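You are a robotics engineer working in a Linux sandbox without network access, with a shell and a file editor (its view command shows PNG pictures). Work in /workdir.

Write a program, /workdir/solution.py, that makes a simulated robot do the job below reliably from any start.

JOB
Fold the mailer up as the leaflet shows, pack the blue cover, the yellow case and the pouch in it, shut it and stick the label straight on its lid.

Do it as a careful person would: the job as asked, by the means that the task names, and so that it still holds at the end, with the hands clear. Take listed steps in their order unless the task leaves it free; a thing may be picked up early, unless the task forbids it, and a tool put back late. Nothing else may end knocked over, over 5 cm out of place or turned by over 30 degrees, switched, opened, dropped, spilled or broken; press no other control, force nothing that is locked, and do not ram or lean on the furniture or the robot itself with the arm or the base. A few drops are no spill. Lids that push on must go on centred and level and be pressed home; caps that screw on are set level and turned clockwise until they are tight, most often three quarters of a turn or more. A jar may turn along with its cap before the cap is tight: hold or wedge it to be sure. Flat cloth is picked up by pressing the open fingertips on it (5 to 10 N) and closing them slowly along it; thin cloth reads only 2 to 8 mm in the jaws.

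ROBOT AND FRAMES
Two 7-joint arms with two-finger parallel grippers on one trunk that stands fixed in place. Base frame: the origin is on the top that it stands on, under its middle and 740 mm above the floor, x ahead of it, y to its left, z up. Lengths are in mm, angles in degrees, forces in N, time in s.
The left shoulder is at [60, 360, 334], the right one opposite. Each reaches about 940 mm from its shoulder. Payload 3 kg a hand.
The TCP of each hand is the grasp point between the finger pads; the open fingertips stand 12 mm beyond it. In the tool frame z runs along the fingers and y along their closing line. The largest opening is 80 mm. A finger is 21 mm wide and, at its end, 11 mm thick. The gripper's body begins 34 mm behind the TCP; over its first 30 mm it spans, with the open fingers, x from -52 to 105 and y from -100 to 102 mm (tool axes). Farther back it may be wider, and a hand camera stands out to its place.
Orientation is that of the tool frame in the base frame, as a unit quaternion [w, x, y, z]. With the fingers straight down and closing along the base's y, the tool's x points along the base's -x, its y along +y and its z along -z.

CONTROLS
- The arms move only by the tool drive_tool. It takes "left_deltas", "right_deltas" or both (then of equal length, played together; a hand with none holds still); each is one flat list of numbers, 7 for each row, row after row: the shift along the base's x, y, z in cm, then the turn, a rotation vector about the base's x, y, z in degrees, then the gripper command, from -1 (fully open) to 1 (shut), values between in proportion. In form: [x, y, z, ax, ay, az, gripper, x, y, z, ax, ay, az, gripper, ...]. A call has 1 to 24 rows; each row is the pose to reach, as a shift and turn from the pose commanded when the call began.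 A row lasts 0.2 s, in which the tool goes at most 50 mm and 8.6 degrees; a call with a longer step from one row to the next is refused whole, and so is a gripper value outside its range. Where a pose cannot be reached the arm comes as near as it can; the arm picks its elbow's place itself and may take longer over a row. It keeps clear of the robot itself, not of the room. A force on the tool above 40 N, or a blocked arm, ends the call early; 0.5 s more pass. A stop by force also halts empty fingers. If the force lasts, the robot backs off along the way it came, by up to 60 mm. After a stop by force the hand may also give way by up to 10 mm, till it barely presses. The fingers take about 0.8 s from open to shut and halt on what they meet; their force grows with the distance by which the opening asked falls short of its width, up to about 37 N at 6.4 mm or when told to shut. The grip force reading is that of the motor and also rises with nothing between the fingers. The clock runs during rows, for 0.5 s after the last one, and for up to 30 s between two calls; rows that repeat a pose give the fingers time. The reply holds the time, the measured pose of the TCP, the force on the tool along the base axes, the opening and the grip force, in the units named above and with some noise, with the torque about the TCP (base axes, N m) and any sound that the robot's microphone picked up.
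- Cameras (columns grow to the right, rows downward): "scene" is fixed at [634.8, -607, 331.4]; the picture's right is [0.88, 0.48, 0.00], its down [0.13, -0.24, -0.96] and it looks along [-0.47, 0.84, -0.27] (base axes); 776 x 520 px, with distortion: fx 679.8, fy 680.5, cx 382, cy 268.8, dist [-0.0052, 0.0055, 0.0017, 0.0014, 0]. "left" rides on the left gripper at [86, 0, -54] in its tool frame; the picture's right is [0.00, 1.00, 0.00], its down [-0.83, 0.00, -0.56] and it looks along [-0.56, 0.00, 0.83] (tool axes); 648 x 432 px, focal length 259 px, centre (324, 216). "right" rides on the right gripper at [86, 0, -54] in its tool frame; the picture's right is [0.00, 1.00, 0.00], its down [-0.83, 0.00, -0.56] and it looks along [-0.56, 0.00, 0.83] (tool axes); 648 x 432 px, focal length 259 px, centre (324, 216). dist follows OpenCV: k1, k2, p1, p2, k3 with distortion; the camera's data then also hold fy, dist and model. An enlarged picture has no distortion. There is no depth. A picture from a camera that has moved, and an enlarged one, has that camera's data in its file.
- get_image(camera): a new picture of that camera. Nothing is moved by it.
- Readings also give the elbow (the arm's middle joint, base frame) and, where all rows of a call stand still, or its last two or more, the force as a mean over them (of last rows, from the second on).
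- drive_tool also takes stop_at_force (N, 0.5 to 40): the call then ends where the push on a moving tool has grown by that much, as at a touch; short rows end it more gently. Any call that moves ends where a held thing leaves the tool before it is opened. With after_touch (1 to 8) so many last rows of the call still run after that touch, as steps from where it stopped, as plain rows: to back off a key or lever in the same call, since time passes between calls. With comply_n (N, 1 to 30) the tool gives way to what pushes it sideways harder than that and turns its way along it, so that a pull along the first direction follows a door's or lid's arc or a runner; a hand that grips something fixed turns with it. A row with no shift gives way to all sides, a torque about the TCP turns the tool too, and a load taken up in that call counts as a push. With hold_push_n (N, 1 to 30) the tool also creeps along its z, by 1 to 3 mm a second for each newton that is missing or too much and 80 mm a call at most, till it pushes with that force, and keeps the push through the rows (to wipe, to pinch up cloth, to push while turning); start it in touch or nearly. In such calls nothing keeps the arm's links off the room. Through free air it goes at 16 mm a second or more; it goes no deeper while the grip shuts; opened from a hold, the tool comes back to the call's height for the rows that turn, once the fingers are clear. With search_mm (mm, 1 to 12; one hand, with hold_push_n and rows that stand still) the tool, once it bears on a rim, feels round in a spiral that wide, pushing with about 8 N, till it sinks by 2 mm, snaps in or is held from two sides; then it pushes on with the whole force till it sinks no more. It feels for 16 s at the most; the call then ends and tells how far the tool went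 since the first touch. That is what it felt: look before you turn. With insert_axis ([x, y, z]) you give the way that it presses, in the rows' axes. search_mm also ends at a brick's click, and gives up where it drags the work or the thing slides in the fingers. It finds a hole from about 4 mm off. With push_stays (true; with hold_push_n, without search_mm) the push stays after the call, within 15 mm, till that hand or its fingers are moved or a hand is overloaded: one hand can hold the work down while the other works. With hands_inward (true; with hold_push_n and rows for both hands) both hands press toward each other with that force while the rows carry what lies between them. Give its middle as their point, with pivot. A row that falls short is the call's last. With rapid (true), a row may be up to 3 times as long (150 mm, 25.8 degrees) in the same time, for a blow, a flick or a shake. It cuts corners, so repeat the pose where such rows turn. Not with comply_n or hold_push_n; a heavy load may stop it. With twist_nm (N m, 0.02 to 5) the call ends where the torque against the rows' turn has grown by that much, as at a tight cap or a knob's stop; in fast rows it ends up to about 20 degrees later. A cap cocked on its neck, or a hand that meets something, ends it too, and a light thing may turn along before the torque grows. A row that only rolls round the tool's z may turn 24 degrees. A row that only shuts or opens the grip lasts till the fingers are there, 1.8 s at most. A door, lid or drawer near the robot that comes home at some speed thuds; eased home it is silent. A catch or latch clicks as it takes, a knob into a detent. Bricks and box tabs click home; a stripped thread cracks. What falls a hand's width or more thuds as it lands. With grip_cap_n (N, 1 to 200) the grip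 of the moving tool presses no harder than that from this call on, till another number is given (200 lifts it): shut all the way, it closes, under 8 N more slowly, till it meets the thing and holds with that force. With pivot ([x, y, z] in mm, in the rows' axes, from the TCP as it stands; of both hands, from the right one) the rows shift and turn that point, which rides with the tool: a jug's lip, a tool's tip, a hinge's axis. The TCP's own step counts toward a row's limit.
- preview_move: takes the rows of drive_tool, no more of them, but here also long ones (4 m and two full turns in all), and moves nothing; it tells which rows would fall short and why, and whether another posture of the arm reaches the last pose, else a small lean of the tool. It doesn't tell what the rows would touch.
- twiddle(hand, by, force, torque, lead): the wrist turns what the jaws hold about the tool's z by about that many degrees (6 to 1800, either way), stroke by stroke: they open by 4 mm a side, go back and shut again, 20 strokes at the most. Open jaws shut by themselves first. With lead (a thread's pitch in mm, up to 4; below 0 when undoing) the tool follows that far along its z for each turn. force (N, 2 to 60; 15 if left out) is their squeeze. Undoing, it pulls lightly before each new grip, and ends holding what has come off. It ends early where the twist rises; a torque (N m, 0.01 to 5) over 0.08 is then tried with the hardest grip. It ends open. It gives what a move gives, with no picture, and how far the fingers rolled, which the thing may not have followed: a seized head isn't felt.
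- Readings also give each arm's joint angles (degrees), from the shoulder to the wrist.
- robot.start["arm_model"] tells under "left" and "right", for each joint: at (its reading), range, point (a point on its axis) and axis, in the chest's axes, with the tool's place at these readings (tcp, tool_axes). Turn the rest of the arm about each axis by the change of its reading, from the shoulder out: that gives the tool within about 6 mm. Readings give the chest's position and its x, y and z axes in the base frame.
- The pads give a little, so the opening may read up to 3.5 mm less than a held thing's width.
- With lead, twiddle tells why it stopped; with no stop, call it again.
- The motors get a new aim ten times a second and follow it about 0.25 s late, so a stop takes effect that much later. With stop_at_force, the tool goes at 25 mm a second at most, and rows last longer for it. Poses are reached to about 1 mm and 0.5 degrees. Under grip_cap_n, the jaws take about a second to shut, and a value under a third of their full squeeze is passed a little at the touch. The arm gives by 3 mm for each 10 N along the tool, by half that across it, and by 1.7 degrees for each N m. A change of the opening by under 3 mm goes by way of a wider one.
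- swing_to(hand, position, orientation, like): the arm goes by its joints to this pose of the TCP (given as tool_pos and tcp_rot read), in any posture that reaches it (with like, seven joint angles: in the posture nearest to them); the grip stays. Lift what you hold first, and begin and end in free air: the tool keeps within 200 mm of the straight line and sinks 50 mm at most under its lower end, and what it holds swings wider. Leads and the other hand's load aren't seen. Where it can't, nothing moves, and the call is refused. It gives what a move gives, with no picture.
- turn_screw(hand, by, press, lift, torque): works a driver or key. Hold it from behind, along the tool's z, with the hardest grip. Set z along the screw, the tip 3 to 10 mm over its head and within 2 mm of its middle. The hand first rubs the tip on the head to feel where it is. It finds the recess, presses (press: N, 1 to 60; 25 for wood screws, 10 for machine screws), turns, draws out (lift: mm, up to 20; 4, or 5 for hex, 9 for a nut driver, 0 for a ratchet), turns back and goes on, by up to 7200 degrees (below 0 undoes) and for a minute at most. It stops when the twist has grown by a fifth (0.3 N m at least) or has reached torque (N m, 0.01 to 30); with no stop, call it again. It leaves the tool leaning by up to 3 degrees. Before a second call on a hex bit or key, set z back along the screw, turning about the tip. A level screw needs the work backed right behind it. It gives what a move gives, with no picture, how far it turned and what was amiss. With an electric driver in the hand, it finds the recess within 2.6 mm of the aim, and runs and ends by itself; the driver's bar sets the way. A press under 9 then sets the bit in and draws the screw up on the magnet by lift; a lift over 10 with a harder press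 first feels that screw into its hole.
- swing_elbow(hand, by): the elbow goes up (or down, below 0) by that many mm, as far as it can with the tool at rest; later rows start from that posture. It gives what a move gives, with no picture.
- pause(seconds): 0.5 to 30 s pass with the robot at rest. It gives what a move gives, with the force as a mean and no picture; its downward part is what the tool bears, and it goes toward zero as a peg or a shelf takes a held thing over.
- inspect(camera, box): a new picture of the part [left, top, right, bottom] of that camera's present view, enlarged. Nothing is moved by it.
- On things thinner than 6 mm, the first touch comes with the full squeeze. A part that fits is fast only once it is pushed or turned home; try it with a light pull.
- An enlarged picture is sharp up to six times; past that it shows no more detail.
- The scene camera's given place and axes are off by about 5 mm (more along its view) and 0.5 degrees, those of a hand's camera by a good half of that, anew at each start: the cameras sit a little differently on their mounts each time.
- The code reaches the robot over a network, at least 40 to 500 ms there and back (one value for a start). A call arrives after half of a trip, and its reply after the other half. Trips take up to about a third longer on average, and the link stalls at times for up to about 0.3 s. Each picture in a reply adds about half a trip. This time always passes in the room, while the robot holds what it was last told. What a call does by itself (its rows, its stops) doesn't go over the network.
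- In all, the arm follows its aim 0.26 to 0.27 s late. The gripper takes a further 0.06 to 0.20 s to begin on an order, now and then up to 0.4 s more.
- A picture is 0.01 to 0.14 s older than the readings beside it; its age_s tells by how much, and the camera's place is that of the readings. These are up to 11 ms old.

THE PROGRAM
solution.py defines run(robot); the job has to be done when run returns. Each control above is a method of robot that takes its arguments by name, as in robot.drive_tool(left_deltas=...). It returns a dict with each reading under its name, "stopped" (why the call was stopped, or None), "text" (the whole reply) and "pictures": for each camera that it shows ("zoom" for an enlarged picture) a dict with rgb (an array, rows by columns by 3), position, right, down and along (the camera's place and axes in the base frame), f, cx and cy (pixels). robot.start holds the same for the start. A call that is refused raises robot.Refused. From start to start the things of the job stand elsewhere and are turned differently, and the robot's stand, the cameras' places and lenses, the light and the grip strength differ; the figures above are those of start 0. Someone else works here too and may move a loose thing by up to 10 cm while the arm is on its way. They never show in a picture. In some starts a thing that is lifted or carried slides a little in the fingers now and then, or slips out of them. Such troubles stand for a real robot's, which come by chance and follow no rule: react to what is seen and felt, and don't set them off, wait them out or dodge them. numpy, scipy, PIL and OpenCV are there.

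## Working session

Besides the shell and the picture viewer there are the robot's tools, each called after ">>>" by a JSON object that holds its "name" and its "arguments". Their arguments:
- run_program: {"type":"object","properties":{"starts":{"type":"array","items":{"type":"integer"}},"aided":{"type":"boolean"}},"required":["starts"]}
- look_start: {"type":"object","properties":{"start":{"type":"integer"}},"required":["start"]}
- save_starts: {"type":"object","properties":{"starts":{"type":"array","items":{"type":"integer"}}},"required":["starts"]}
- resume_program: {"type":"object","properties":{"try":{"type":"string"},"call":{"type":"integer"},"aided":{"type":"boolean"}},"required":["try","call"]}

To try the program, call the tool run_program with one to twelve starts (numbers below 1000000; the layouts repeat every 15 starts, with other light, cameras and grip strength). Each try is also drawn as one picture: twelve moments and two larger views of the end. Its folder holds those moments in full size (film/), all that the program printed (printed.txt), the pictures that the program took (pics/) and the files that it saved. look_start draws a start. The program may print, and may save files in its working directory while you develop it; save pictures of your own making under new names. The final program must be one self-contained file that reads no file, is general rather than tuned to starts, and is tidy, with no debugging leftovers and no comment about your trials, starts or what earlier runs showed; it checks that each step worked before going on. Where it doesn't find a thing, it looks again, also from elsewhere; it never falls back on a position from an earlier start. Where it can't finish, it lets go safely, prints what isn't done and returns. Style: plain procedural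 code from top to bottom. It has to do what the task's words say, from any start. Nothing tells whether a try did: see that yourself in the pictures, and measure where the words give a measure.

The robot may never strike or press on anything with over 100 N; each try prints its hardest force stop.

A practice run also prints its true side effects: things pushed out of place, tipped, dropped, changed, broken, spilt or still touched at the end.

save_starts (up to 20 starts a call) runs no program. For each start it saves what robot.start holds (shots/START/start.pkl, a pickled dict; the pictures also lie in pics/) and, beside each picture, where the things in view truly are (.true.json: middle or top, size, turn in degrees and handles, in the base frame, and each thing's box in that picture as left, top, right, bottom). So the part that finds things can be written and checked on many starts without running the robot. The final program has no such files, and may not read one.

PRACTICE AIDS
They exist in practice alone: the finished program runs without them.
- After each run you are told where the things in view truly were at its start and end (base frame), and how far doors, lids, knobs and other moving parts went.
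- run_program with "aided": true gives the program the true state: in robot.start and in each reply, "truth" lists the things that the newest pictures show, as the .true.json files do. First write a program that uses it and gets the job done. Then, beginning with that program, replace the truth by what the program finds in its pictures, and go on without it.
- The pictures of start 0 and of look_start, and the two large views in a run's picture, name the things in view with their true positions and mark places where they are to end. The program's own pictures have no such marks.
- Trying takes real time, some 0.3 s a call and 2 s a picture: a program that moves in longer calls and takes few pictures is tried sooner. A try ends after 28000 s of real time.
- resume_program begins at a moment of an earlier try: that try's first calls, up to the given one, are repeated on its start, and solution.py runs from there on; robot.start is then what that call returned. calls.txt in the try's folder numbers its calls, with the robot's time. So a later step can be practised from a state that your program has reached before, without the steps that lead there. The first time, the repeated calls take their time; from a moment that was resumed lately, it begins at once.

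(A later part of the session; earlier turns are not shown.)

```bash
cd /workdir; sed -n 480,900p main.py
```

```text
    near, loose = {'x': 2.5, 'y': 2.5, 'yaw': 1.2, **spreads}, {'x': 15, 'y': 15, 'yaw': 8, **spreads}
    state = fit([picture], 'card', mailer_slabs, box, near)
    if state['match'] < 0.6:
        steps = np.arange(-120, 121, 8)
        guesses = search([picture], card_pattern(), box['x'] + steps, box['y'] + steps, box['yaw'] + steps / 2.5)
        other = best_of(fit([picture], 'card', mailer_slabs, {**box, **guess}, loose, (24, 16, 10, 6, 4, 3, 3))
                        for guess in [box] + guesses[:4])
        state = other if other['merit'] > state['merit'] + 25 else state
    for name in creases:
        other = best_of(fit([picture], 'card', mailer_slabs, {**state, name: angle}, {name: 20}, (30, 15, 6, 3))
                        for angle in (-15, 5, 30, 55, 80))
        if other['merit'] > state['merit'] + 15 and abs(other[name] - state[name]) > 10:
            state = fit([picture], 'card', mailer_slabs, other, near)
    return {key: state[key] for key in ('x', 'y', 'yaw', *creases)} if state['match'] > 0.42 else None


def find_edge(pictures):
    """The x at which the table ends, with the thin wooden rim round its top."""
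    xs = np.arange(250, 520.0)
    points = np.stack(np.meshgrid(xs, np.arange(-100, 700, 5.0), [0.0]), axis=-1)[:, :, 0]
    share = np.max([sample(picture['table'], project(picture, points)) for picture in pictures], axis=0).mean(axis=0)
    return xs[np.argmax(np.cumsum(share - 0.2))] + 3


def find_tray(picture):
    rim = frame_points(212, 232, 11, 20)
    beside = np.vstack([frame_points(188, 208, 6, 40), frame_points(240, 260, 0, 40)])
    pose = search([picture], [(rim, 'card', 1), (beside, 'card', -1)],
                  range(80, 360, 5), range(-300, -40, 5), range(0, 180, 3))[0]
    return (pose['x'], pose['y'], pose['yaw']) if pose['score'] > 0.25 else None


def fit_label(picture, guesses, z):
    pose = best_of(fit([picture], 'bright', lambda state: [block(state, 90, 70, 0.2)], {**guess, 'z': z},
                       {'x': 5, 'y': 5, 'yaw': 4}, (12, 8, 5, 3, 3), 0.06) for guess in guesses)
    return (pose['x'], pose['y'], pose['yaw']) if pose['match'] > 0.5 else None


def find_label(picture, x, y, within):
    """The middle of the label on its dark feeder and the heading of its free edge."""
    paper = np.vstack([frame_points(82, 62, LABEL_HEIGHT), frame_points(50, 30, LABEL_HEIGHT)])
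    feeder = frame_points(106, 96, LABEL_HEIGHT)
    near = np.arange(-within, within + 1, 5)
    guesses = search([picture], [(paper, 'bright', 1), (feeder[feeder[:, 0] < 10], 'bright', -1)],
                     x + near, y + near, range(-70, 71, 5))
    return fit_label(picture, guesses[:10], LABEL_HEIGHT) if guesses[0]['score'] > 0.3 else None


def find_label_on_lid(picture):
    paper, card = frame_points(80, 60, LID_HEIGHT), frame_points(100, 84, LID_HEIGHT)
    near = np.arange(-60, 61, 4)
    pose = search([picture], [(paper, 'card', -1), (card, 'card', 1)],
                  box['x'] + near, box['y'] + near, box['yaw'] - 90 + near / 2)[0]
    return fit_label(picture, [pose], LID_HEIGHT) if pose['score'] > 0.5 else None


def item_slabs(name, state):
    length, width = vec(*ITEMS[name]) + state['plump']
    return [np.vstack([block(state, length, width, 7, 4), block(state, length - 7, width - 7, 15, 2)])]


def find_item(picture, name, x, y, z, within):
    """An item's pose, if it shows within this distance of a place; it may lie higher, or tilted."""
    length, width = ITEMS[name]
    face = z + 6 * np.sign(picture['position'][2] - z)
    pattern = [(frame_points(length - gap, width - gap, face, 12), name, np.sign(gap) / 2) for gap in (20, 7, -7, -20)]
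    near = np.linspace(-within, within, min(within // 2 + 1, 45))
    guess = search([picture], pattern, x + near, y + near, range(-90, 90, 6))[0]
    if guess['score'] < 0.35:
        return None
    guess.update(z=z, tilt=0, roll=0, plump=0)
    level, free = [fit([picture], name, lambda state: item_slabs(name, state), guess,
                       {'x': 10, 'y': 10, 'yaw': 6, **spreads}, (24, 24, 16, 10, 6, 4, 3, 3))
                   for spreads in ({'z': 1.2, 'tilt': 0.5, 'plump': 2}, {'z': 20, 'tilt': 12, 'roll': 8, 'plump': 0.3})]
    pose = free if free['match'] > level['match'] + 0.12 else level
    return pose if pose['match'] > 0.4 else None


def find_item_in_hand(picture, name):
    """The pose of a held item in the tool's axes."""
    place, rotation = measured(picture['hand'])
    view = {**picture, 'position': (picture['position'] - place) @ rotation, 'axes': rotation.T @ picture['axes']}
    return find_item(view, name, 0, 0, 10, 60)


def look(hand, thing, finder, *details):
    """What a finder makes of the hand's picture; if nothing, it looks again from higher up and from aside."""
    place = aim[hand][0]
    for aside in (None, vec(0, 0, 40), vec(40, 30, 80), vec(40, -30, 80)):
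        if aside is not None:
            move(hand, [(place + aside,), SETTLE])
        found = finder(photo(hand), *details)
        if found:
            return found
    raise RuntimeError(f'the {thing} is not in sight')


def look_at_mailer(hand, creases=()):
    box.update(look(hand, 'mailer', find_mailer, creases))


# ---------------------------------------------------------------- holding and sliding the mailer

def front_grip(x, angle, skew, reach=48, side=1):
    """Hand pose astride the front wall, which stands at this angle."""
    o, X, Y = box_axes()
    wall = slope(angle)
    place = o + x * X - 59 * Y + 1.5 * UP + reach * wall
    return place, tool(-wall * cos(skew) - side * X * sin(skew), side * X)


def pinch(hand):
    move(hand, [jaws(0)])
    if not pinching(hand):
        move(hand, [jaws(0)])
    expect(pinching(hand), 'the card is not between the fingers')


def bear_down(hand):
    """Press the held mailer lightly on the table."""
    for _ in range(4):
        force = reading(hand, 'wrist_force')[2]
        if 3 < force < 11:
            return
        move(hand, [(aim[hand][0] + np.clip(0.3 * (force - 7), -2.5, 2.5) * UP, None, None, 2)])


def slide(hands, poses):
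    """Slide the mailer through these poses; the first hand holds it, any other rides along."""
    o, _, _ = box_axes()
    pose = start = vec(box['x'], box['y'], box['yaw'])
    paths = {hand: [] for hand in hands}
    y = box['y']
    for goal in poses[-1:] if abs(wrapped(poses[-1][2] - box['yaw'])) < 6 else poses:
        way = vec(*goal) - pose
        way[2] = wrapped(way[2])
        count = int(max(np.linalg.norm(way[:2]) / 12, abs(way[2]) / 3.5)) + 2
        for x, wanted, yaw in np.linspace(pose, pose + way, count + 1)[1:]:
            y += np.clip(clear_y(x, wanted, yaw) - y, -15, 15)
            about = turn(UP, yaw - start[2])
            for hand in hands:
                place, rotation, opening = aim[hand]
                paths[hand].append((vec(x, y, 0) + about @ (place - o), about @ rotation, opening))
        pose = pose + way
    before = measured(hands[0])
    try:
        drive(paths, holder=hands[0])
    finally:
        after = measured(hands[0])
        about = after[1] @ before[1].T
        yaw = np.degrees(np.arctan2(about[1, 0], about[0, 0]))
        o = after[0] + turn(UP, yaw) @ (o - before[0])
        box.update(x=o[0], y=o[1], yaw=box['yaw'] + yaw)


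def hold_front(hand, x):
    """Have this hand grip the front wall from above, this far from its middle, and hold it upright."""
    if link['holder'] == hand and pinching(hand):
        return
    if link['holder'] == 'left':
        withdraw('left', rise=120)
        move('left', [(vec(room['edge'] + 70, 450, 250),)])
    if link['holder'] == 'right':
        withdraw('right', rise=120)
        move('right', [(vec(room['edge'] + 100, -170, 250),)])
        swing('left', front_grip(60, 85, 18, 170), [0, 10, 0, 140, 0, 60, -120])
    side = 1 if hand == 'left' else -1
    move(hand, [(*front_grip(side * (x + 20), max(box['front'], 60), 18, 150, side), 30)])
    look_at_mailer(hand, ['front'] if box['front'] < 75 else [])
    angle = box['front']
    move(hand, [front_grip(side * (x + 12), angle, 18, 87, side), SETTLE])
    move(hand, [front_grip(side * x, angle, 18, 48, side), SETTLE], speed=12)
    pinch(hand)
    if angle < 75:
        move(hand, [front_grip(side * x, angle, 18, 48, side) for angle in np.linspace(angle, 90, 9)[1:]] + [SETTLE], holder=hand)
        box['front'] = 90
    link['holder'] = hand


def present(side):
    """Hold the mailer with this side jutting out over the table's edge."""
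    hold_front(HOLDER[side], 80)
    slide([HOLDER[side]], [near_edge(2, 255, 118)] if side < 0 else [near_edge(30, 200, 88), near_edge(45, 140, 55)])
    bear_down(HOLDER[side])


# ---------------------------------------------------------------- the flat blank

def overhead(x, y, z):
    """Hand pose with the camera at this place, looking straight down."""
    rotation = tool(vec(-0.5625, 0, -0.8267), vec(-1, 0, 0))
    return vec(x, y, z) - rotation @ vec(86, 0, -54), rotation


def survey():
    """Look over the table from five places; if something is not found, again from higher up."""
    for rise in (0, 40, 80):
        move('left', [jaws(0, 1)])
        swing('left', overhead(330, 480, 400 + rise), [-15, -16, 0, 136, -9, 92, -12])
        left = [photo('left')]
        move('left', [(vec(370, 440, 230 + rise), upright(90))])
        left.append(photo('left'))
        park('left')
        move('right', [jaws(0, 1)])
        swing('right', overhead(260, 110, 420 + rise), [48, 12, 7, 105, 26, 86, 48])
        right = [photo('right')]
        for view in ([(vec(300, 130, 260 + rise), upright(270)), (vec(330, 220, 230 + rise), upright(355))],
                     [(vec(260, 60, 240 + rise), upright(270))]):
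            move('right', view)
            right.append(photo('right'))
        if find_blank([left[0], right[0], *left[1:], *right[1:]]):
            tray, label = find_tray(right[0]), find_label(left[0], 240, 600, 170)
            if tray and label:
                x, y, yaw = label
                room.update(edge=find_edge([left[0], right[0]]), tray=tray, label=label,
                            feeder=(x - 38 * cos(yaw), y - 38 * sin(yaw), yaw))
                return
    raise RuntimeError('the flat mailer, the tray or the label is not in sight')


def watch_blank(distance=190, creases=()):
    move('right', [(vec(box['x'] + 10, box['y'] - distance, 250), upright(270), 0)])
    look_at_mailer('right', creases)


def corner_grip(angle=0):
    return front_grip(-95, angle, -45, 55)


def overhang_missing(x, yaw):
    """How much farther the front wall must jut out for a hand to pinch its left corner."""
    corner = x - 95 * cos(yaw) + 114 * sin(yaw)
    hand_reach = max(16, 52 * cos(yaw - 45) + 42 * cos(yaw + 45))
    return room['edge'] + hand_reach + 4 - corner


def drag_blank():
    """Press a fingertip on the blank and draw it toward the table's edge; it slips by about a fifth."""
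    o, X, Y = box_axes()
    for way in range(8, 81, 2):
        swivel = np.clip(96 - box['yaw'], 0, 0.25 * way)
        if overhang_missing(box['x'] + way, box['yaw'] + swivel) < -5:
            break
    y = clear_y(box['x'] + way, box['y'], box['yaw'] + swivel)
    grip = 28 * Y - 145 * X
    move('right', [(o + grip + 75 * UP, upright(270), 0), (o + grip + 20 * UP,), SETTLE])
    touch('right', -UP)
    stroke = vec(way, np.clip(y - box['y'], -way, way), 0) + turn(UP, swivel) @ grip - grip
    move('right', [jaws(0, 4), (aim['right'][0] + stroke / 0.85, upright(270 + 1.3 * swivel))], speed=8, hold_push_n=12)
    shift('right', 50 * UP)
    box.update(x=box['x'] + way, yaw=box['yaw'] + swivel)


def pinch_corner(posture):
    """The left hand takes the flat front wall by its corner, watched by the right one."""
    def before():
        return corner_grip()[0] - 34 * box_axes()[2] + vec(4, 0, 0)

    move('left', [jaws(30, 1)])
    swing('left', (before() + 120 * UP, corner_grip()[1]), posture)
    move('left', [(before(),), SETTLE])
    look_at_mailer('right')
    expect(np.linalg.norm(before() - aim['left'][0]) < 12, 'the mailer has moved')
    move('left', [corner_grip(), SETTLE], speed=10)
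    pinch('left')


def turn_blank():
    """Bring the blank to where its lid end juts out over the table's edge."""
    watch_blank()
    for _ in range(6):
        if overhang_missing(box['x'], box['yaw']) > 0:
            drag_blank()
            watch_blank()
    expect(overhang_missing(box['x'], box['yaw']) < 3, 'the front wall does not jut out')
    move('right', [(vec(box['x'] - 10, -70, 260), upright(270))])
    pinch_corner([36, 60, -2, 86, -8, 118, -96])
    slide(['left'], [near_edge(55, 264, max(box['yaw'], 95)), near_edge(28, 335, 180)])
    withdraw('left', 40, 50, 150)
    watch_blank(230)
    expect(abs(wrapped(box['yaw'] - 180)) < 10 and abs(room['edge'] - box['x'] - 28) < 15, 'the blank did not follow')


def raise_back_wall():
    """Pin the base, lift the lid end from below and overbend the back crease so that it stays up."""
    o, X, Y = box_axes()
    rotation = tool(-UP * cos(22) + Y * sin(22), -Y)
    pin = np.clip(box['x'] - 320, 20, 50)
    place = o + pin * X - 36 * Y + 18.5 * UP
    clear = place + 75 * UP - 15 * Y, turn(X, -12) @ rotation
    swing('left', clear, [-24, 20, -10, 153, -120, -22, -5])
    move('left', [(place - 25 * rotation[:, 2], rotation, 60), (place - 6 * rotation[:, 2],)])
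    touch('left', rotation[:, 2])
    move('left', [jaws(60, 6)], hold_push_n=25, push_stays=True)

    def finger(pitch, roll=0):
        return turn(Y, -roll) @ tool(-Y * cos(pitch) - UP * sin(pitch), UP)

    def behind(x, reach, angle):
        return o + x * X + 59 * Y + 1.5 * UP + reach * (Y * cos(angle) + UP * sin(angle))

    def lift(angle):
        pitch, roll = np.interp(angle, [10, 60], [48, 22]), np.interp(angle, [10, 50], [18, 0])
        return tips(behind(0.3 * angle - 62, 215, angle), finger(pitch, roll))

    def bend(angle):
        facing = finger(np.interp(angle, [100, 140], [22, 35]))
        face = behind(pin - 38, 48, angle) + 1.5 * (Y * sin(angle) - UP * cos(angle))
        return tips(face + 10.5 * facing[:, 0] * np.clip((angle - 90) / 40, 0, 1), facing)

    ramp = finger(48, 18)
    swing('right', tips(behind(-62, 256, 0) + 100 * UP, ramp), [34, 19, 6, 138, 85, 39, 60])
    move('right', [tips(behind(-62, 256, 0) - 19 * UP, ramp, 0)], speed=20)
    move('right', [tips(behind(-62, 233, 0) - 19 * UP, ramp), tips(behind(-62, 231, 0) + 4 * UP, ramp),
                   tips(behind(-62, 222, 4), ramp)], speed=6)
    move('right', [lift(angle) for angle in range(10, 96, 5)], speed=20)
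    move('right', [bend(92)], speed=15)
    move('right', [bend(angle) for angle in range(95, 151, 5)], speed=10)
    wait(9)
    move('right', [bend(angle) for angle in range(140, 49, -10)] + [(bend(50)[0] + 90 * Y + 10 * UP,)], speed=20)
    move('right', [(o + 260 * Y + 200 * UP, finger(35))])
    move('left', [(place - 25 * rotation[:, 2],), (clear[0] - 25 * Y, clear[1])])
    box.update(back=78, lid=-15)
    look_at_mailer('right', ['back', 'lid'])
    expect(box['back'] > 62, 'the back wall does not stay up')


def raise_front_wall():
    """Fold the front wall up, bring the left side to the edge and take the wall at its right end."""
    if box['front'] < 25:
        pinch_corner([60, 50, -20, 110, -30, 130, -96])
        move('right', [(vec(room['edge'] + 60, -170, 260),)])
        move('left', [corner_grip(angle) for angle in range(5, 91, 5)], holder='left')
        box['front'] = 50
        slide(['left'], [near_edge(5, 320, 170), near_edge(-8, 270, 135), near_edge(-5, 252, 120), near_edge(15, 252, 112)])
        move('left', [corner_grip(angle) for angle in range(85, 49, -5)])
        withdraw('left', 40, 50)
        move('left', [front_grip(0, 50, 0, 125)])
    hold_front('left', 80)


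# ---------------------------------------------------------------- ears, side walls and wings

def side_view(side, height=150):
    o, X, _ = box_axes()
    return o + 190 * side * X + height * UP, tool(-side * X * cos(22) - UP * sin(22), UP)


def hook(crease, out, along, outside, pitch):
    """Waypoints for two open fingers at a flap: away from its crease, outside its wall, and raised."""
    rotation = tool(-out * cos(pitch) - along * sin(pitch), along)
    return lambda away, lead, rise=0: tips(crease + away * out + (lead + 29.2) * outside + rise * UP, rotation, 40)


def fold_ear(side, end, angle):
    """Sweep an ear round with one finger, then squeeze it against its wall with the other behind."""
    o, X, Y = box_axes()
    wall = end * Y * cos(angle) + UP * sin(angle)
    at = hook(o + 105 * side * X + 59 * end * Y + 1.5 * UP + 43 * wall, side * X, wall,
              end * Y * sin(angle) - UP * cos(angle), 22)
    hand = HELPER[side]
    move(hand, [at(75, 25, 45)])
    move(hand, [at(50, 25, 12), at(44, 25), SETTLE], speed=20)
    move(hand, [at(44, -5), at(38, -22), at(28, -35), at(-14, -35)], speed=8)
    move(hand, [jaws(14, 4)])
    wait(6)
    move(hand, [jaws(40), at(20, -35), at(50, -35, 12), at(75, -35, 45)], speed=15)


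def fold_ears(side):
    hand, ears = HELPER[side], [SIDE[side] + ' front ear', SIDE[side] + ' back ear']
    present(side)
    swing(hand, side_view(side), SIDE_POSTURE[side])
    look_at_mailer(hand, ['back', 'lid'] + ears)
    for ear, end, angle in zip(ears, (-1, 1), (89, 86)):
        if box[ear] < 60:
            fold_ear(side, end, angle)
            box[ear] = 86
    move(hand, [side_view(side)])
    look_at_mailer(hand, ['back'] + ears)
    expect(min(box[ear] for ear in ears) > 60, 'an ear has sprung back')
    link['clicks'] = 0


def roll_wall(side):
    """Lift a side wall from below and curl its lining in over the ears."""
    hand, name = HELPER[side], SIDE[side]
    o, X, Y = box_axes()
    out = side * X
    crease = o + 108 * out + 1.5 * UP + (-5 if side < 0 else -35) * Y
    lining = 63 if side < 0 else 66

    def across(angle):
        return out * cos(angle) + UP * sin(angle)

    def leading(place, pitch):
        return tips(place + 34.2 * across(pitch - 90), tool(-across(pitch), side * Y), 50)

    def lift(angle):
        curl = np.interp(angle, [0, 10, 30, 60, 85], [0, 8, 20, 38, 54])
        pitch = np.interp(angle, [0, 40], [38, 44])
        end = (crease + 63.5 * across(angle) + 6.5 * across(angle + curl / 2) - 1.5 * across(angle + curl + 90)
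               + np.interp(angle, [10, 60], [lining, 56]) * across(angle + curl))
        return leading(end - 19 * across(max(angle + curl, pitch + 19)), pitch)

    def astride(height, pitch, opening, rows=None):
        place = crease + 2.5 * out + height * UP - opening / 2 * across(pitch - 90)
        return tips(place, tool(-across(pitch), side * Y), opening, rows)

    swing(hand, leading(crease + 150 * out + 110 * UP, 50), ROLL_POSTURE[side])
    move(hand, [leading(crease + 150 * out - 23 * UP, 38)], speed=20)
    move(hand, [lift(0)], speed=10)
    move(hand, [lift(angle) for angle in range(5, 86, 5)], speed=14)
    box.update({name + ' wall': 90, name + ' rim': 85, name + ' lining': 95})
    move(hand, [astride(45, 55, 50)], speed=6, spin=4)
    move(hand, [astride(40, 72, 50), astride(34, 84, 50), astride(27, 90, 42, 3)], speed=6, spin=4)
    move(hand, [astride(27, 90, opening, 2) for opening in (36, 30, 25)])


def latch_wall(side):
    """With the fingers astride the wall, squeeze it and press on its rim till both tabs click home."""
```

```bash
cd /workdir; sed -n 900,1303p main.py
```

```text
    """With the fingers astride the wall, squeeze it and press on its rim till both tabs click home."""
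    hand = HELPER[side]
    o, X, _ = box_axes()
    out = side * X
    move(hand, [jaws(25, 8)], hold_push_n=12)
    centring = 105 - (aim[hand][0] - o) @ out
    for _ in range(8):
        move(hand, [(aim[hand][0] + centring * out, None, 5, 8)], hold_push_n=6)
        centring = 0.25 * out @ reading(hand, 'wrist_force')
        move(hand, [(aim[hand][0] + centring * out, None, 9, 2), jaws(9, 12)], hold_push_n=28)
        centring = 0.2 * out @ reading(hand, 'wrist_force')
        if link['clicks'] >= 2:
            break
    move(hand, [(aim[hand][0] + centring * out, None, 9, 12)], hold_push_n=30)
    place = aim[hand][0]
    move(hand, [(place + 10 * UP, None, 30, 4), (place + 80 * UP,), (place + 50 * out + 190 * UP,)])
    expect(link['clicks'] >= 2, 'the tabs did not click home')


def fold_wall(side):
    name = SIDE[side]
    if box[name + ' wall'] or link['holder'] != HOLDER[side]:
        present(side)
    roll_wall(side)
    slide([HOLDER[side], HELPER[side]], [near_edge(40, 245, 95) if side < 0 else near_edge(85, 160, 58)])
    latch_wall(side)
    box.update({'back': 84, name + ' front ear': 90, name + ' back ear': 90})
    look_at_mailer(HELPER[side])
    box['front'] = 84


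def fold_wing(side):
    hand, name = HELPER[side], SIDE[side] + ' wing'
    hold_front(HOLDER[side], 30 if side < 0 else 80)
    slide([HOLDER[side]], [near_edge(25, 200, 80), near_edge(15, 250, 112)] if side < 0 else [near_edge(40, 140, 48)])
    bear_down(HOLDER[side])
    swing(hand, side_view(side, 210), SIDE_POSTURE[side])
    look_at_mailer(hand, ['lid', name])
    out = side * box_axes()[1]
    at = hook(on_lid(lid_angle(), 48) + 98 * out, out, slope(lid_angle()), slope(lid_angle() + 90), 10)
    move(hand, [at(100, 20, 40)])
    move(hand, [at(75, 20), at(40, 20), SETTLE], speed=20)
    move(hand, [at(40, -12), at(35, -28), at(22, -40), at(0, -38), at(-20, -35)], speed=8)
    move(hand, [jaws(12, 4)])
    wait(6)
    move(hand, [jaws(40), at(20, -35), at(75, -35, 30)], speed=15)
    move(hand, [side_view(side, 210)])
    box[name] = 90
    look_at_mailer(hand, ['lid', name])
    expect(box[name] > 70, 'the wing has sprung back')


# ---------------------------------------------------------------- packing

def box_view():
    o, X, Y = box_axes()
    return o + 40 * X - 70 * Y + 220 * UP, tool(-UP, X)


def place_box():
    """Set the box down with its front toward the tray."""
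    park('right')
    hold_front('left', 30)
    slide(['left'], [near_edge(40, 190, 60), near_edge(45, 165, 20), near_edge(45, 125, -5)])
    withdraw('left', rise=60)
    move('left', [box_view()])
    look_at_mailer('left', ['lid'])
    expect(abs(wrapped(box['yaw'] + 5)) < 10, 'the box did not follow')


def is_packed(name):
    """Whether an item lies inside the box, below its rim."""
    o, X, Y = box_axes()
    pose = find_item(photo('left'), name, box['x'], box['y'], 11 + ITEM_HEIGHT * list(ITEMS).index(name), 70)
    if not pose:
        return False
    corners = item_slabs(name, pose)[0] - o
    return abs(corners @ X).max() < 108 and abs(corners @ Y).max() < 66 and corners[:, 2].max() < 62


def seek(name):
    """Look for an item over the tray, then toward the box and over it."""
    x, y, _ = room['tray']
    for x, y, z in [(x, y, 220), (x + 60, y + 60, 260), (box['x'] - 40, box['y'] - 90, 280), (x + 90, y - 70, 260)]:
        move('left', [(vec(x + 20, y + 40, z), upright(60), 70)])
        pose = find_item(photo('left'), name, x, y, 14, 160)
        if pose:
            return pose
    raise RuntimeError(f'the {name} is not in sight')


def item_grip(name, pose):
    """Waypoints over an item and on it, as near to square and central as the arm can reach."""
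    o, X, Y = box_axes()
    middle = vec(pose['x'], pose['y'], max(pose['z'], 8) + 10)
    if pose['z'] < 17:
        middle[2] = 24 if gap_to(middle[None], *room['tray'], 220, 240) < 20 else 18
    by_box = gap_to(middle[None], box['x'], box['y'], box['yaw'], 280, 180) < 0
    yaw = 60 + wrapped(pose['yaw'] - 60, 180)
    for along, twist in [(8, 0), (22, 0), (45, 0), (22, 15), (22, -15), (22, 30), (22, -30)]:
        for way in (yaw, yaw + 180):
            spot = middle + min(along, ITEMS[name][0] / 2 - 20) * heading(way)
            rotation = turn(X, 15 * by_box) @ upright(way + twist)
            grip = [(spot - height * rotation[:, 2], rotation) for height in (85, 0)]
            if reachable('left', grip):
                return grip
    raise RuntimeError(f'the {name} is out of reach')


def pick(name):
    """Find an item, look again from close above it, and grip it."""
    pose = seek(name)
    for _ in range(4):
        above, on = item_grip(name, pose)
        move('left', [(vec(*above[0][:2], max(above[0][2], 170)), above[1]), above, SETTLE])
        near = find_item(photo('left'), name, pose['x'], pose['y'], 14, 110)
        expect(near, f'the {name} has gone from its place')
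        moved, pose = np.hypot(near['x'] - pose['x'], near['y'] - pose['y']), near
        if moved < 12:
            break
    above, on = item_grip(name, pose)
    move('left', [(on[0] - 30 * on[1][:, 2], on[1]), SETTLE])
    expect(not move('left', [on], speed=5, stop_at_force=8), f'a finger met something beside the {name}')
    move('left', [jaws(0, 4)])
    expect(abs(reading('left', 'width') - ITEMS[name][1] + 1) < 5, f'the {name} is not between the fingers')
    shift('left', 30 * UP, speed=15, holder='left')
    move('left', [(vec(*on[0][:2], max(130, on[0][2] + 70)),)], holder='left')


def put_in(name):
    """Stack the held item in the middle of the box, with the hand leaning clear of the lid."""
    o, X, Y = box_axes()
    move('left', [(o - 165 * Y + 160 * UP, tool(-UP, X))], holder='left')
    look_at_mailer('left')
    o, X, Y = box_axes()
    leaning = turn(X, 15) @ tool(-UP, X)
    down = leaning[:, 2]
    spot = o - 9 * Y + max(47, 31 + list(ITEMS).index(name) * ITEM_HEIGHT) * UP
    move('left', [(spot - 90 * down, leaning), SETTLE], holder='left')
    held = find_item_in_hand(photo('left'), name)
    expect(held, f'the {name} does not show in the hand')
    spot = spot - held['x'] * X - max(held['z'] - 10, 0) * down
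    move('left', [(spot - 50 * down,), SETTLE], speed=15, holder='left')
    move('left', [(spot,)], speed=5, stop_at_force=10, holder='left')
    expect(np.linalg.norm(aim['left'][0] - spot) < 20, f'the {name} caught on the box')
    move('left', [jaws(reading('left', 'width') + 7, 4), (spot - 90 * down,)], speed=20)


def pack(name):
    for _ in range(4):
        if not carrying('left'):
            move('left', [box_view()])
            look_at_mailer('left', ['lid'])
            if is_packed(name):
                return
            pick(name)
        put_in(name)
    raise RuntimeError(f'the {name} does not lie in the box')


# ---------------------------------------------------------------- the lid

def look_at_lid():
    o, X, Y = box_axes()
    move('right', [(o - 60 * X - 60 * Y + 290 * UP, tool(-UP, -X), 50)])
    look_at_mailer('right', ['lid', 'tuck'])


def crease_tuck():
    """Pinch the tuck flap by its tip, fold it forward and carry the lid forward with it."""
    park('left')
    move('right', [(vec(480, -120, 330), upright(180), 50)])
    look_at_lid()
    X, rest, start = box_axes()[1], lid_angle(), box['tuck']

    def at(lid, tuck, back=0):
        flap = slope(lid - tuck)
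        return on_lid(lid, 114.5) + (46 + back) * flap, tool(-flap, -X)

    move('right', [(at(rest, start, 70)[0], at(rest, start + 12)[1]), SETTLE])
    move('right', [(at(rest, start)[0],), SETTLE], speed=15)
    move('right', [(*at(rest, start + 12), 0, 5)])
    pinch('right')
    move('right', [at(rest, tuck) for tuck in np.linspace(start + 12, rest - 3, 16)[1:]], speed=20, holder='right')
    wait(4)
    move('right', [at(lid, lid - np.interp(lid, [64, rest], [8, 3])) for lid in np.linspace(rest, 64, 10)[1:]], speed=10)
    wait(4)
    move('right', [at(72, 58), at(80, 60), jaws(50, 4), at(80, 60, 50)], speed=15)
    shift('right', 80 * UP - 30 * box_axes()[2])
    box.update(back=90, lid=8, tuck=60)
    look_at_lid()
    expect(box['tuck'] > 40, 'the tuck flap has sprung back')


def shut_lid():
    """With the left hand behind the back wall, guide the tuck flap in and push the lid down."""
    look_at_lid()
    o, X, Y = box_axes()
    backing = tool(-Y * cos(24) - UP * sin(24), UP)

    def behind(gap):
        return tips(o + 33 * X + (66.5 + gap) * Y + 55 * UP - 10.5 * backing[:, 0], backing, 80)

    def guiding(lid, tuck, pitch=90, off=0):
        place = on_lid(lid, 114.5) - 15 * X + 28 * slope(lid - tuck) + (1.5 + off) * slope(lid - tuck + 90)
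        return tips(place + 27.5 * slope(pitch + 90), tool(-slope(pitch), -X), 55)

    def pushing(lid, opening=80, rows=None):
        place = on_lid(lid, 68) - 15 * X + 1.5 * slope(lid + 90) - opening / 2 * Y
        return tips(place, tool(-UP, -X), opening, rows)

    swing('left', (behind(100)[0] + 100 * X + 50 * UP, backing), [-37, 19, 33, 165, 84, 50, 0])
    move('left', [behind(50), behind(10), SETTLE])
    move('left', [behind(-1), SETTLE], speed=5)
    lid, tuck = lid_angle(), box['tuck']
    if lid > 19:
        move('right', [guiding(lid, tuck, off=60), guiding(lid, tuck, off=8), SETTLE])
        path = [(68, 76, 90), (55, 92, 90), (42, 100, 90), (30, 102, 88), (24, 101, 83), (19, 99, 77)]
        path = np.array([(lid, tuck, 90)] + [stage for stage in path if stage[0] < lid], float)
        stages = [stage for pair in zip(path, path[1:]) for stage in np.linspace(*pair, 5)[1:]]
        expect(not move('right', [guiding(*stage) for stage in stages], speed=8, stop_at_force=20), 'the lid caught')
        move('right', [pushing(17, 55, 4), pushing(15, 80, 4)])
    else:
        move('right', [pushing(50), pushing(25)])
    move('right', [pushing(10), pushing(5)], speed=3)
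    move('right', [pushing(0), pushing(-3)], speed=2, stop_at_force=12)
    wait(4)
    shift('right', 60 * UP, speed=8)
    move('left', [behind(50), (behind(90)[0] + 100 * X + 80 * UP,)])
    move('right', [(o - 110 * X + 170 * UP,)])
    box.update(lid=92, tuck=87)
    look_at_mailer('right', ['lid'])
    expect(lid_angle() < 10, 'the lid does not stay shut')
    box['lid'] = 92


# ---------------------------------------------------------------- the label

def label_grip(middle, toward, pitch, back=0, rise=0):
    """Waypoint with the fingertips 14 mm inside the label's free edge."""
    rotation = tool(-toward * cos(pitch) - UP * sin(pitch), np.cross(UP, toward))
    return tips(middle + (31 + back) * toward + rise * UP, rotation)[:2]


def take_label():
    """Pinch the label by the edge that juts out of the feeder and peel it off."""
    park('right')
    x, y, yaw = room['label']
    move('left', [jaws(30, 1)])
    swing('left', label_grip(vec(x, y, LABEL_HEIGHT), heading(yaw), 30, 90, 110), [-60, 28, 22, 131, -30, 85, -92])
    x, y, yaw = look('left', 'label', find_label, x, y, 120)
    move('left', [label_grip(vec(x, y, LABEL_HEIGHT), heading(yaw), 30, 45, 30)])
    x, y, yaw = room['label'] = look('left', 'label', find_label, x, y, 110)
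    middle, toward = vec(x, y, LABEL_HEIGHT + 1), heading(yaw)
    move('left', [label_grip(middle, toward, 30, 40), SETTLE])
    move('left', [label_grip(middle, toward, 30), SETTLE], speed=10)
    move('left', [(*label_grip(middle, toward, 30, 0, 6), 0, 5)])
    move('left', [label_grip(middle, toward, 30, 5, 15), label_grip(middle, toward, 30, 20, 45)], speed=4)
    move('left', [label_grip(middle, toward, 30, 60, 90)], speed=10)
    expect(not fit_label(photo('left'), [{'x': x, 'y': y, 'yaw': yaw}], LABEL_HEIGHT), 'the label is still on the feeder')
    link['holder'] = 'left'


def label_spot():
    o, X, Y = box_axes()
    return o + LABEL_PLACE[0] * X + LABEL_PLACE[1] * Y + 63.5 * UP


def lay_label():
    """Roll the label onto the lid; the upper finger then pins it while the lower one pulls off its glue."""
    x = room['edge']
    move('left', [label_grip(vec(x + 50, 350, 200), heading(-20), 38), label_grip(vec(x + 30, 150, 200), heading(-70), 38),
                  label_grip(label_spot(), -box_axes()[2], 38, 15, 110), SETTLE], speed=25, spin=6)
    look_at_mailer('left')
    spot, toward = label_spot(), -box_axes()[2]
    move('left', [label_grip(spot, toward, 34, -19, 62), SETTLE], speed=10)
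    move('left', [label_grip(spot, toward, 34, *stage) for stage in [(-18, 48), (-10, 37), (-5, 24), (-2, 13)]]
         + [jaws(0, 4)], speed=4)
    link['holder'] = None
    move('left', [label_grip(spot, toward, *stage) for stage in np.linspace((34, -2, 13), (96, -16, 19), 13)[1:]])
    move('left', [(*label_grip(spot, toward, 96, -25, 17), 18, 4)])
    touch('left', -UP, 24, 3)
    place = aim['left'][0]
    move('left', [jaws(18, 3)] + [(place + (opening - 18) / 2 * toward, None, opening, 1) for opening in range(24, 81, 7)]
         + [SETTLE], hold_push_n=5)
    shift('left', 60 * UP, speed=10)


def press_label():
    """Press the label down all over and see that it sits straight."""
    move('left', [(*box_view(), 0)])
    look_at_mailer('left')
    x, y, yaw = look('left', 'label', find_label_on_lid)
    along, across = heading(yaw), heading(yaw + 90)
    for a, b in [(0, 0), (-32, -22), (-32, 22), (0, 22), (0, -22), (32, -22), (32, 22), (34, 0)]:
        spot = vec(x, y, LID_HEIGHT) + a * along + b * across
        move('left', [tips(spot + 30 * UP, tool(-UP, across)), tips(spot + 10 * UP, tool(-UP, across))])
        touch('left', -UP, 20, 6)
        shift('left', 25 * UP)


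def push_in():
    """Slide the parcel back until all of it stands on the table."""
    move('left', [(*box_view(), 70)])
    look_at_mailer('left')
    o, X, _ = box_axes()
    way = max(box['x'] + 120 - room['edge'], 0)
    move('left', [(o + 140 * X + 150 * UP,), (o + 140 * X + 45 * UP,), SETTLE])
    expect(not move('left', [(o + (120 - way) * X + 45 * UP,)], speed=5, stop_at_force=12), 'the parcel met something')
    move('left', [(o + (140 - way) * X + 50 * UP,), (o + (140 - way) * X + 150 * UP,)])
    box.update(x=o[0] - way * X[0], y=o[1] - way * X[1])


def final_check():
    move('left', [box_view()])
    look_at_mailer('left')
    x, y, yaw = look('left', 'label', find_label_on_lid)
    park('left')
    expect(np.linalg.norm((vec(x, y, 0) - label_spot())[:2]) < 15 and abs(wrapped(yaw + 90 - box['yaw'])) < 6,
           'the label is askew')


# ---------------------------------------------------------------- the job

STEPS = [
    ('look over the table', survey),
    ('turn the blank', turn_blank),
    ('raise the back wall', raise_back_wall),
    ('raise the front wall', raise_front_wall),
    ('fold the left ears in', fold_ears, -1),
    ('roll the left wall in', fold_wall, -1),
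    ('fold the right ears in', fold_ears, 1),
    ('roll the right wall in', fold_wall, 1),
    ('fold the right wing', fold_wing, 1),
    ('fold the left wing', fold_wing, -1),
    ('set the box down for packing', place_box),
    ('pack the blue cover', pack, 'blue cover'),
    ('pack the yellow case', pack, 'yellow case'),
    ('pack the pouch', pack, 'pouch'),
    ('fold the tuck flap', crease_tuck),
    ('shut the lid', shut_lid),
    ('take the label', take_label),
    ('lay the label on the lid', lay_label),
    ('press the label down', press_label),
    ('slide the parcel back from the edge', push_in),
    ('see that the label sits straight', final_check),
]


def back_off(hand):
    """Get a hand clear of the work; it keeps what it carries."""
    try:
        if carrying(hand):
            shift(hand, max(160 - aim[hand][0][2], 10) * UP, speed=15)
        else:
            withdraw(hand, np.clip(aim[hand][2] + 25, 40, 80), 60, max(140 - aim[hand][0][2], 20))
    except (RuntimeError, link['robot'].Refused) as trouble:
        print(f'The {hand} hand could not back off: {trouble}.')


def let_go():
    """Set down whatever is carried, on the tray, and take both hands away."""
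    try:
        if carrying('left'):
            move('left', [(vec(*room['tray'][:2], 130), upright(60)), (vec(*room['tray'][:2], 70),)])
            shift('left', -50 * UP, speed=4, stop_at_force=4)
            withdraw('left', 70)
        for hand in ('left', 'right'):
            back_off(hand)
        park('left')
        park('right')
    except (RuntimeError, link['robot'].Refused) as trouble:
        print(f'The hands could not be cleared: {trouble}.')


def attempt(title, step, *details):
    """Run a step, up to four times; tells whether it worked."""
    for _ in range(4):
        try:
            step(*details)
            return True
        except (RuntimeError, link['robot'].Refused) as trouble:
            print(f'Could not {title}: {trouble}.')
            if link['mover'] != link['holder']:
                back_off(link['mover'])
    return False


def begin(robot):
    link.update(robot=robot, reply=robot.start, clicks=0, mover='left', holder=None)
    for hand in ('left', 'right'):
        aim[hand] = (*measured(hand), reading(hand, 'width'))
        mount.update({(hand, part): 0.0 for part in range(6)})
    box.update({name: 0.0 for name in PANELS if name != 'base'})


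def run(robot):
    begin(robot)
    for index, step in enumerate(STEPS):
        if not attempt(*step):
            let_go()
            print('Not done:', '; '.join(title for title, *_ in STEPS[index:]) + '.')
            return
    print('The mailer is folded, packed, shut and labelled.')
```

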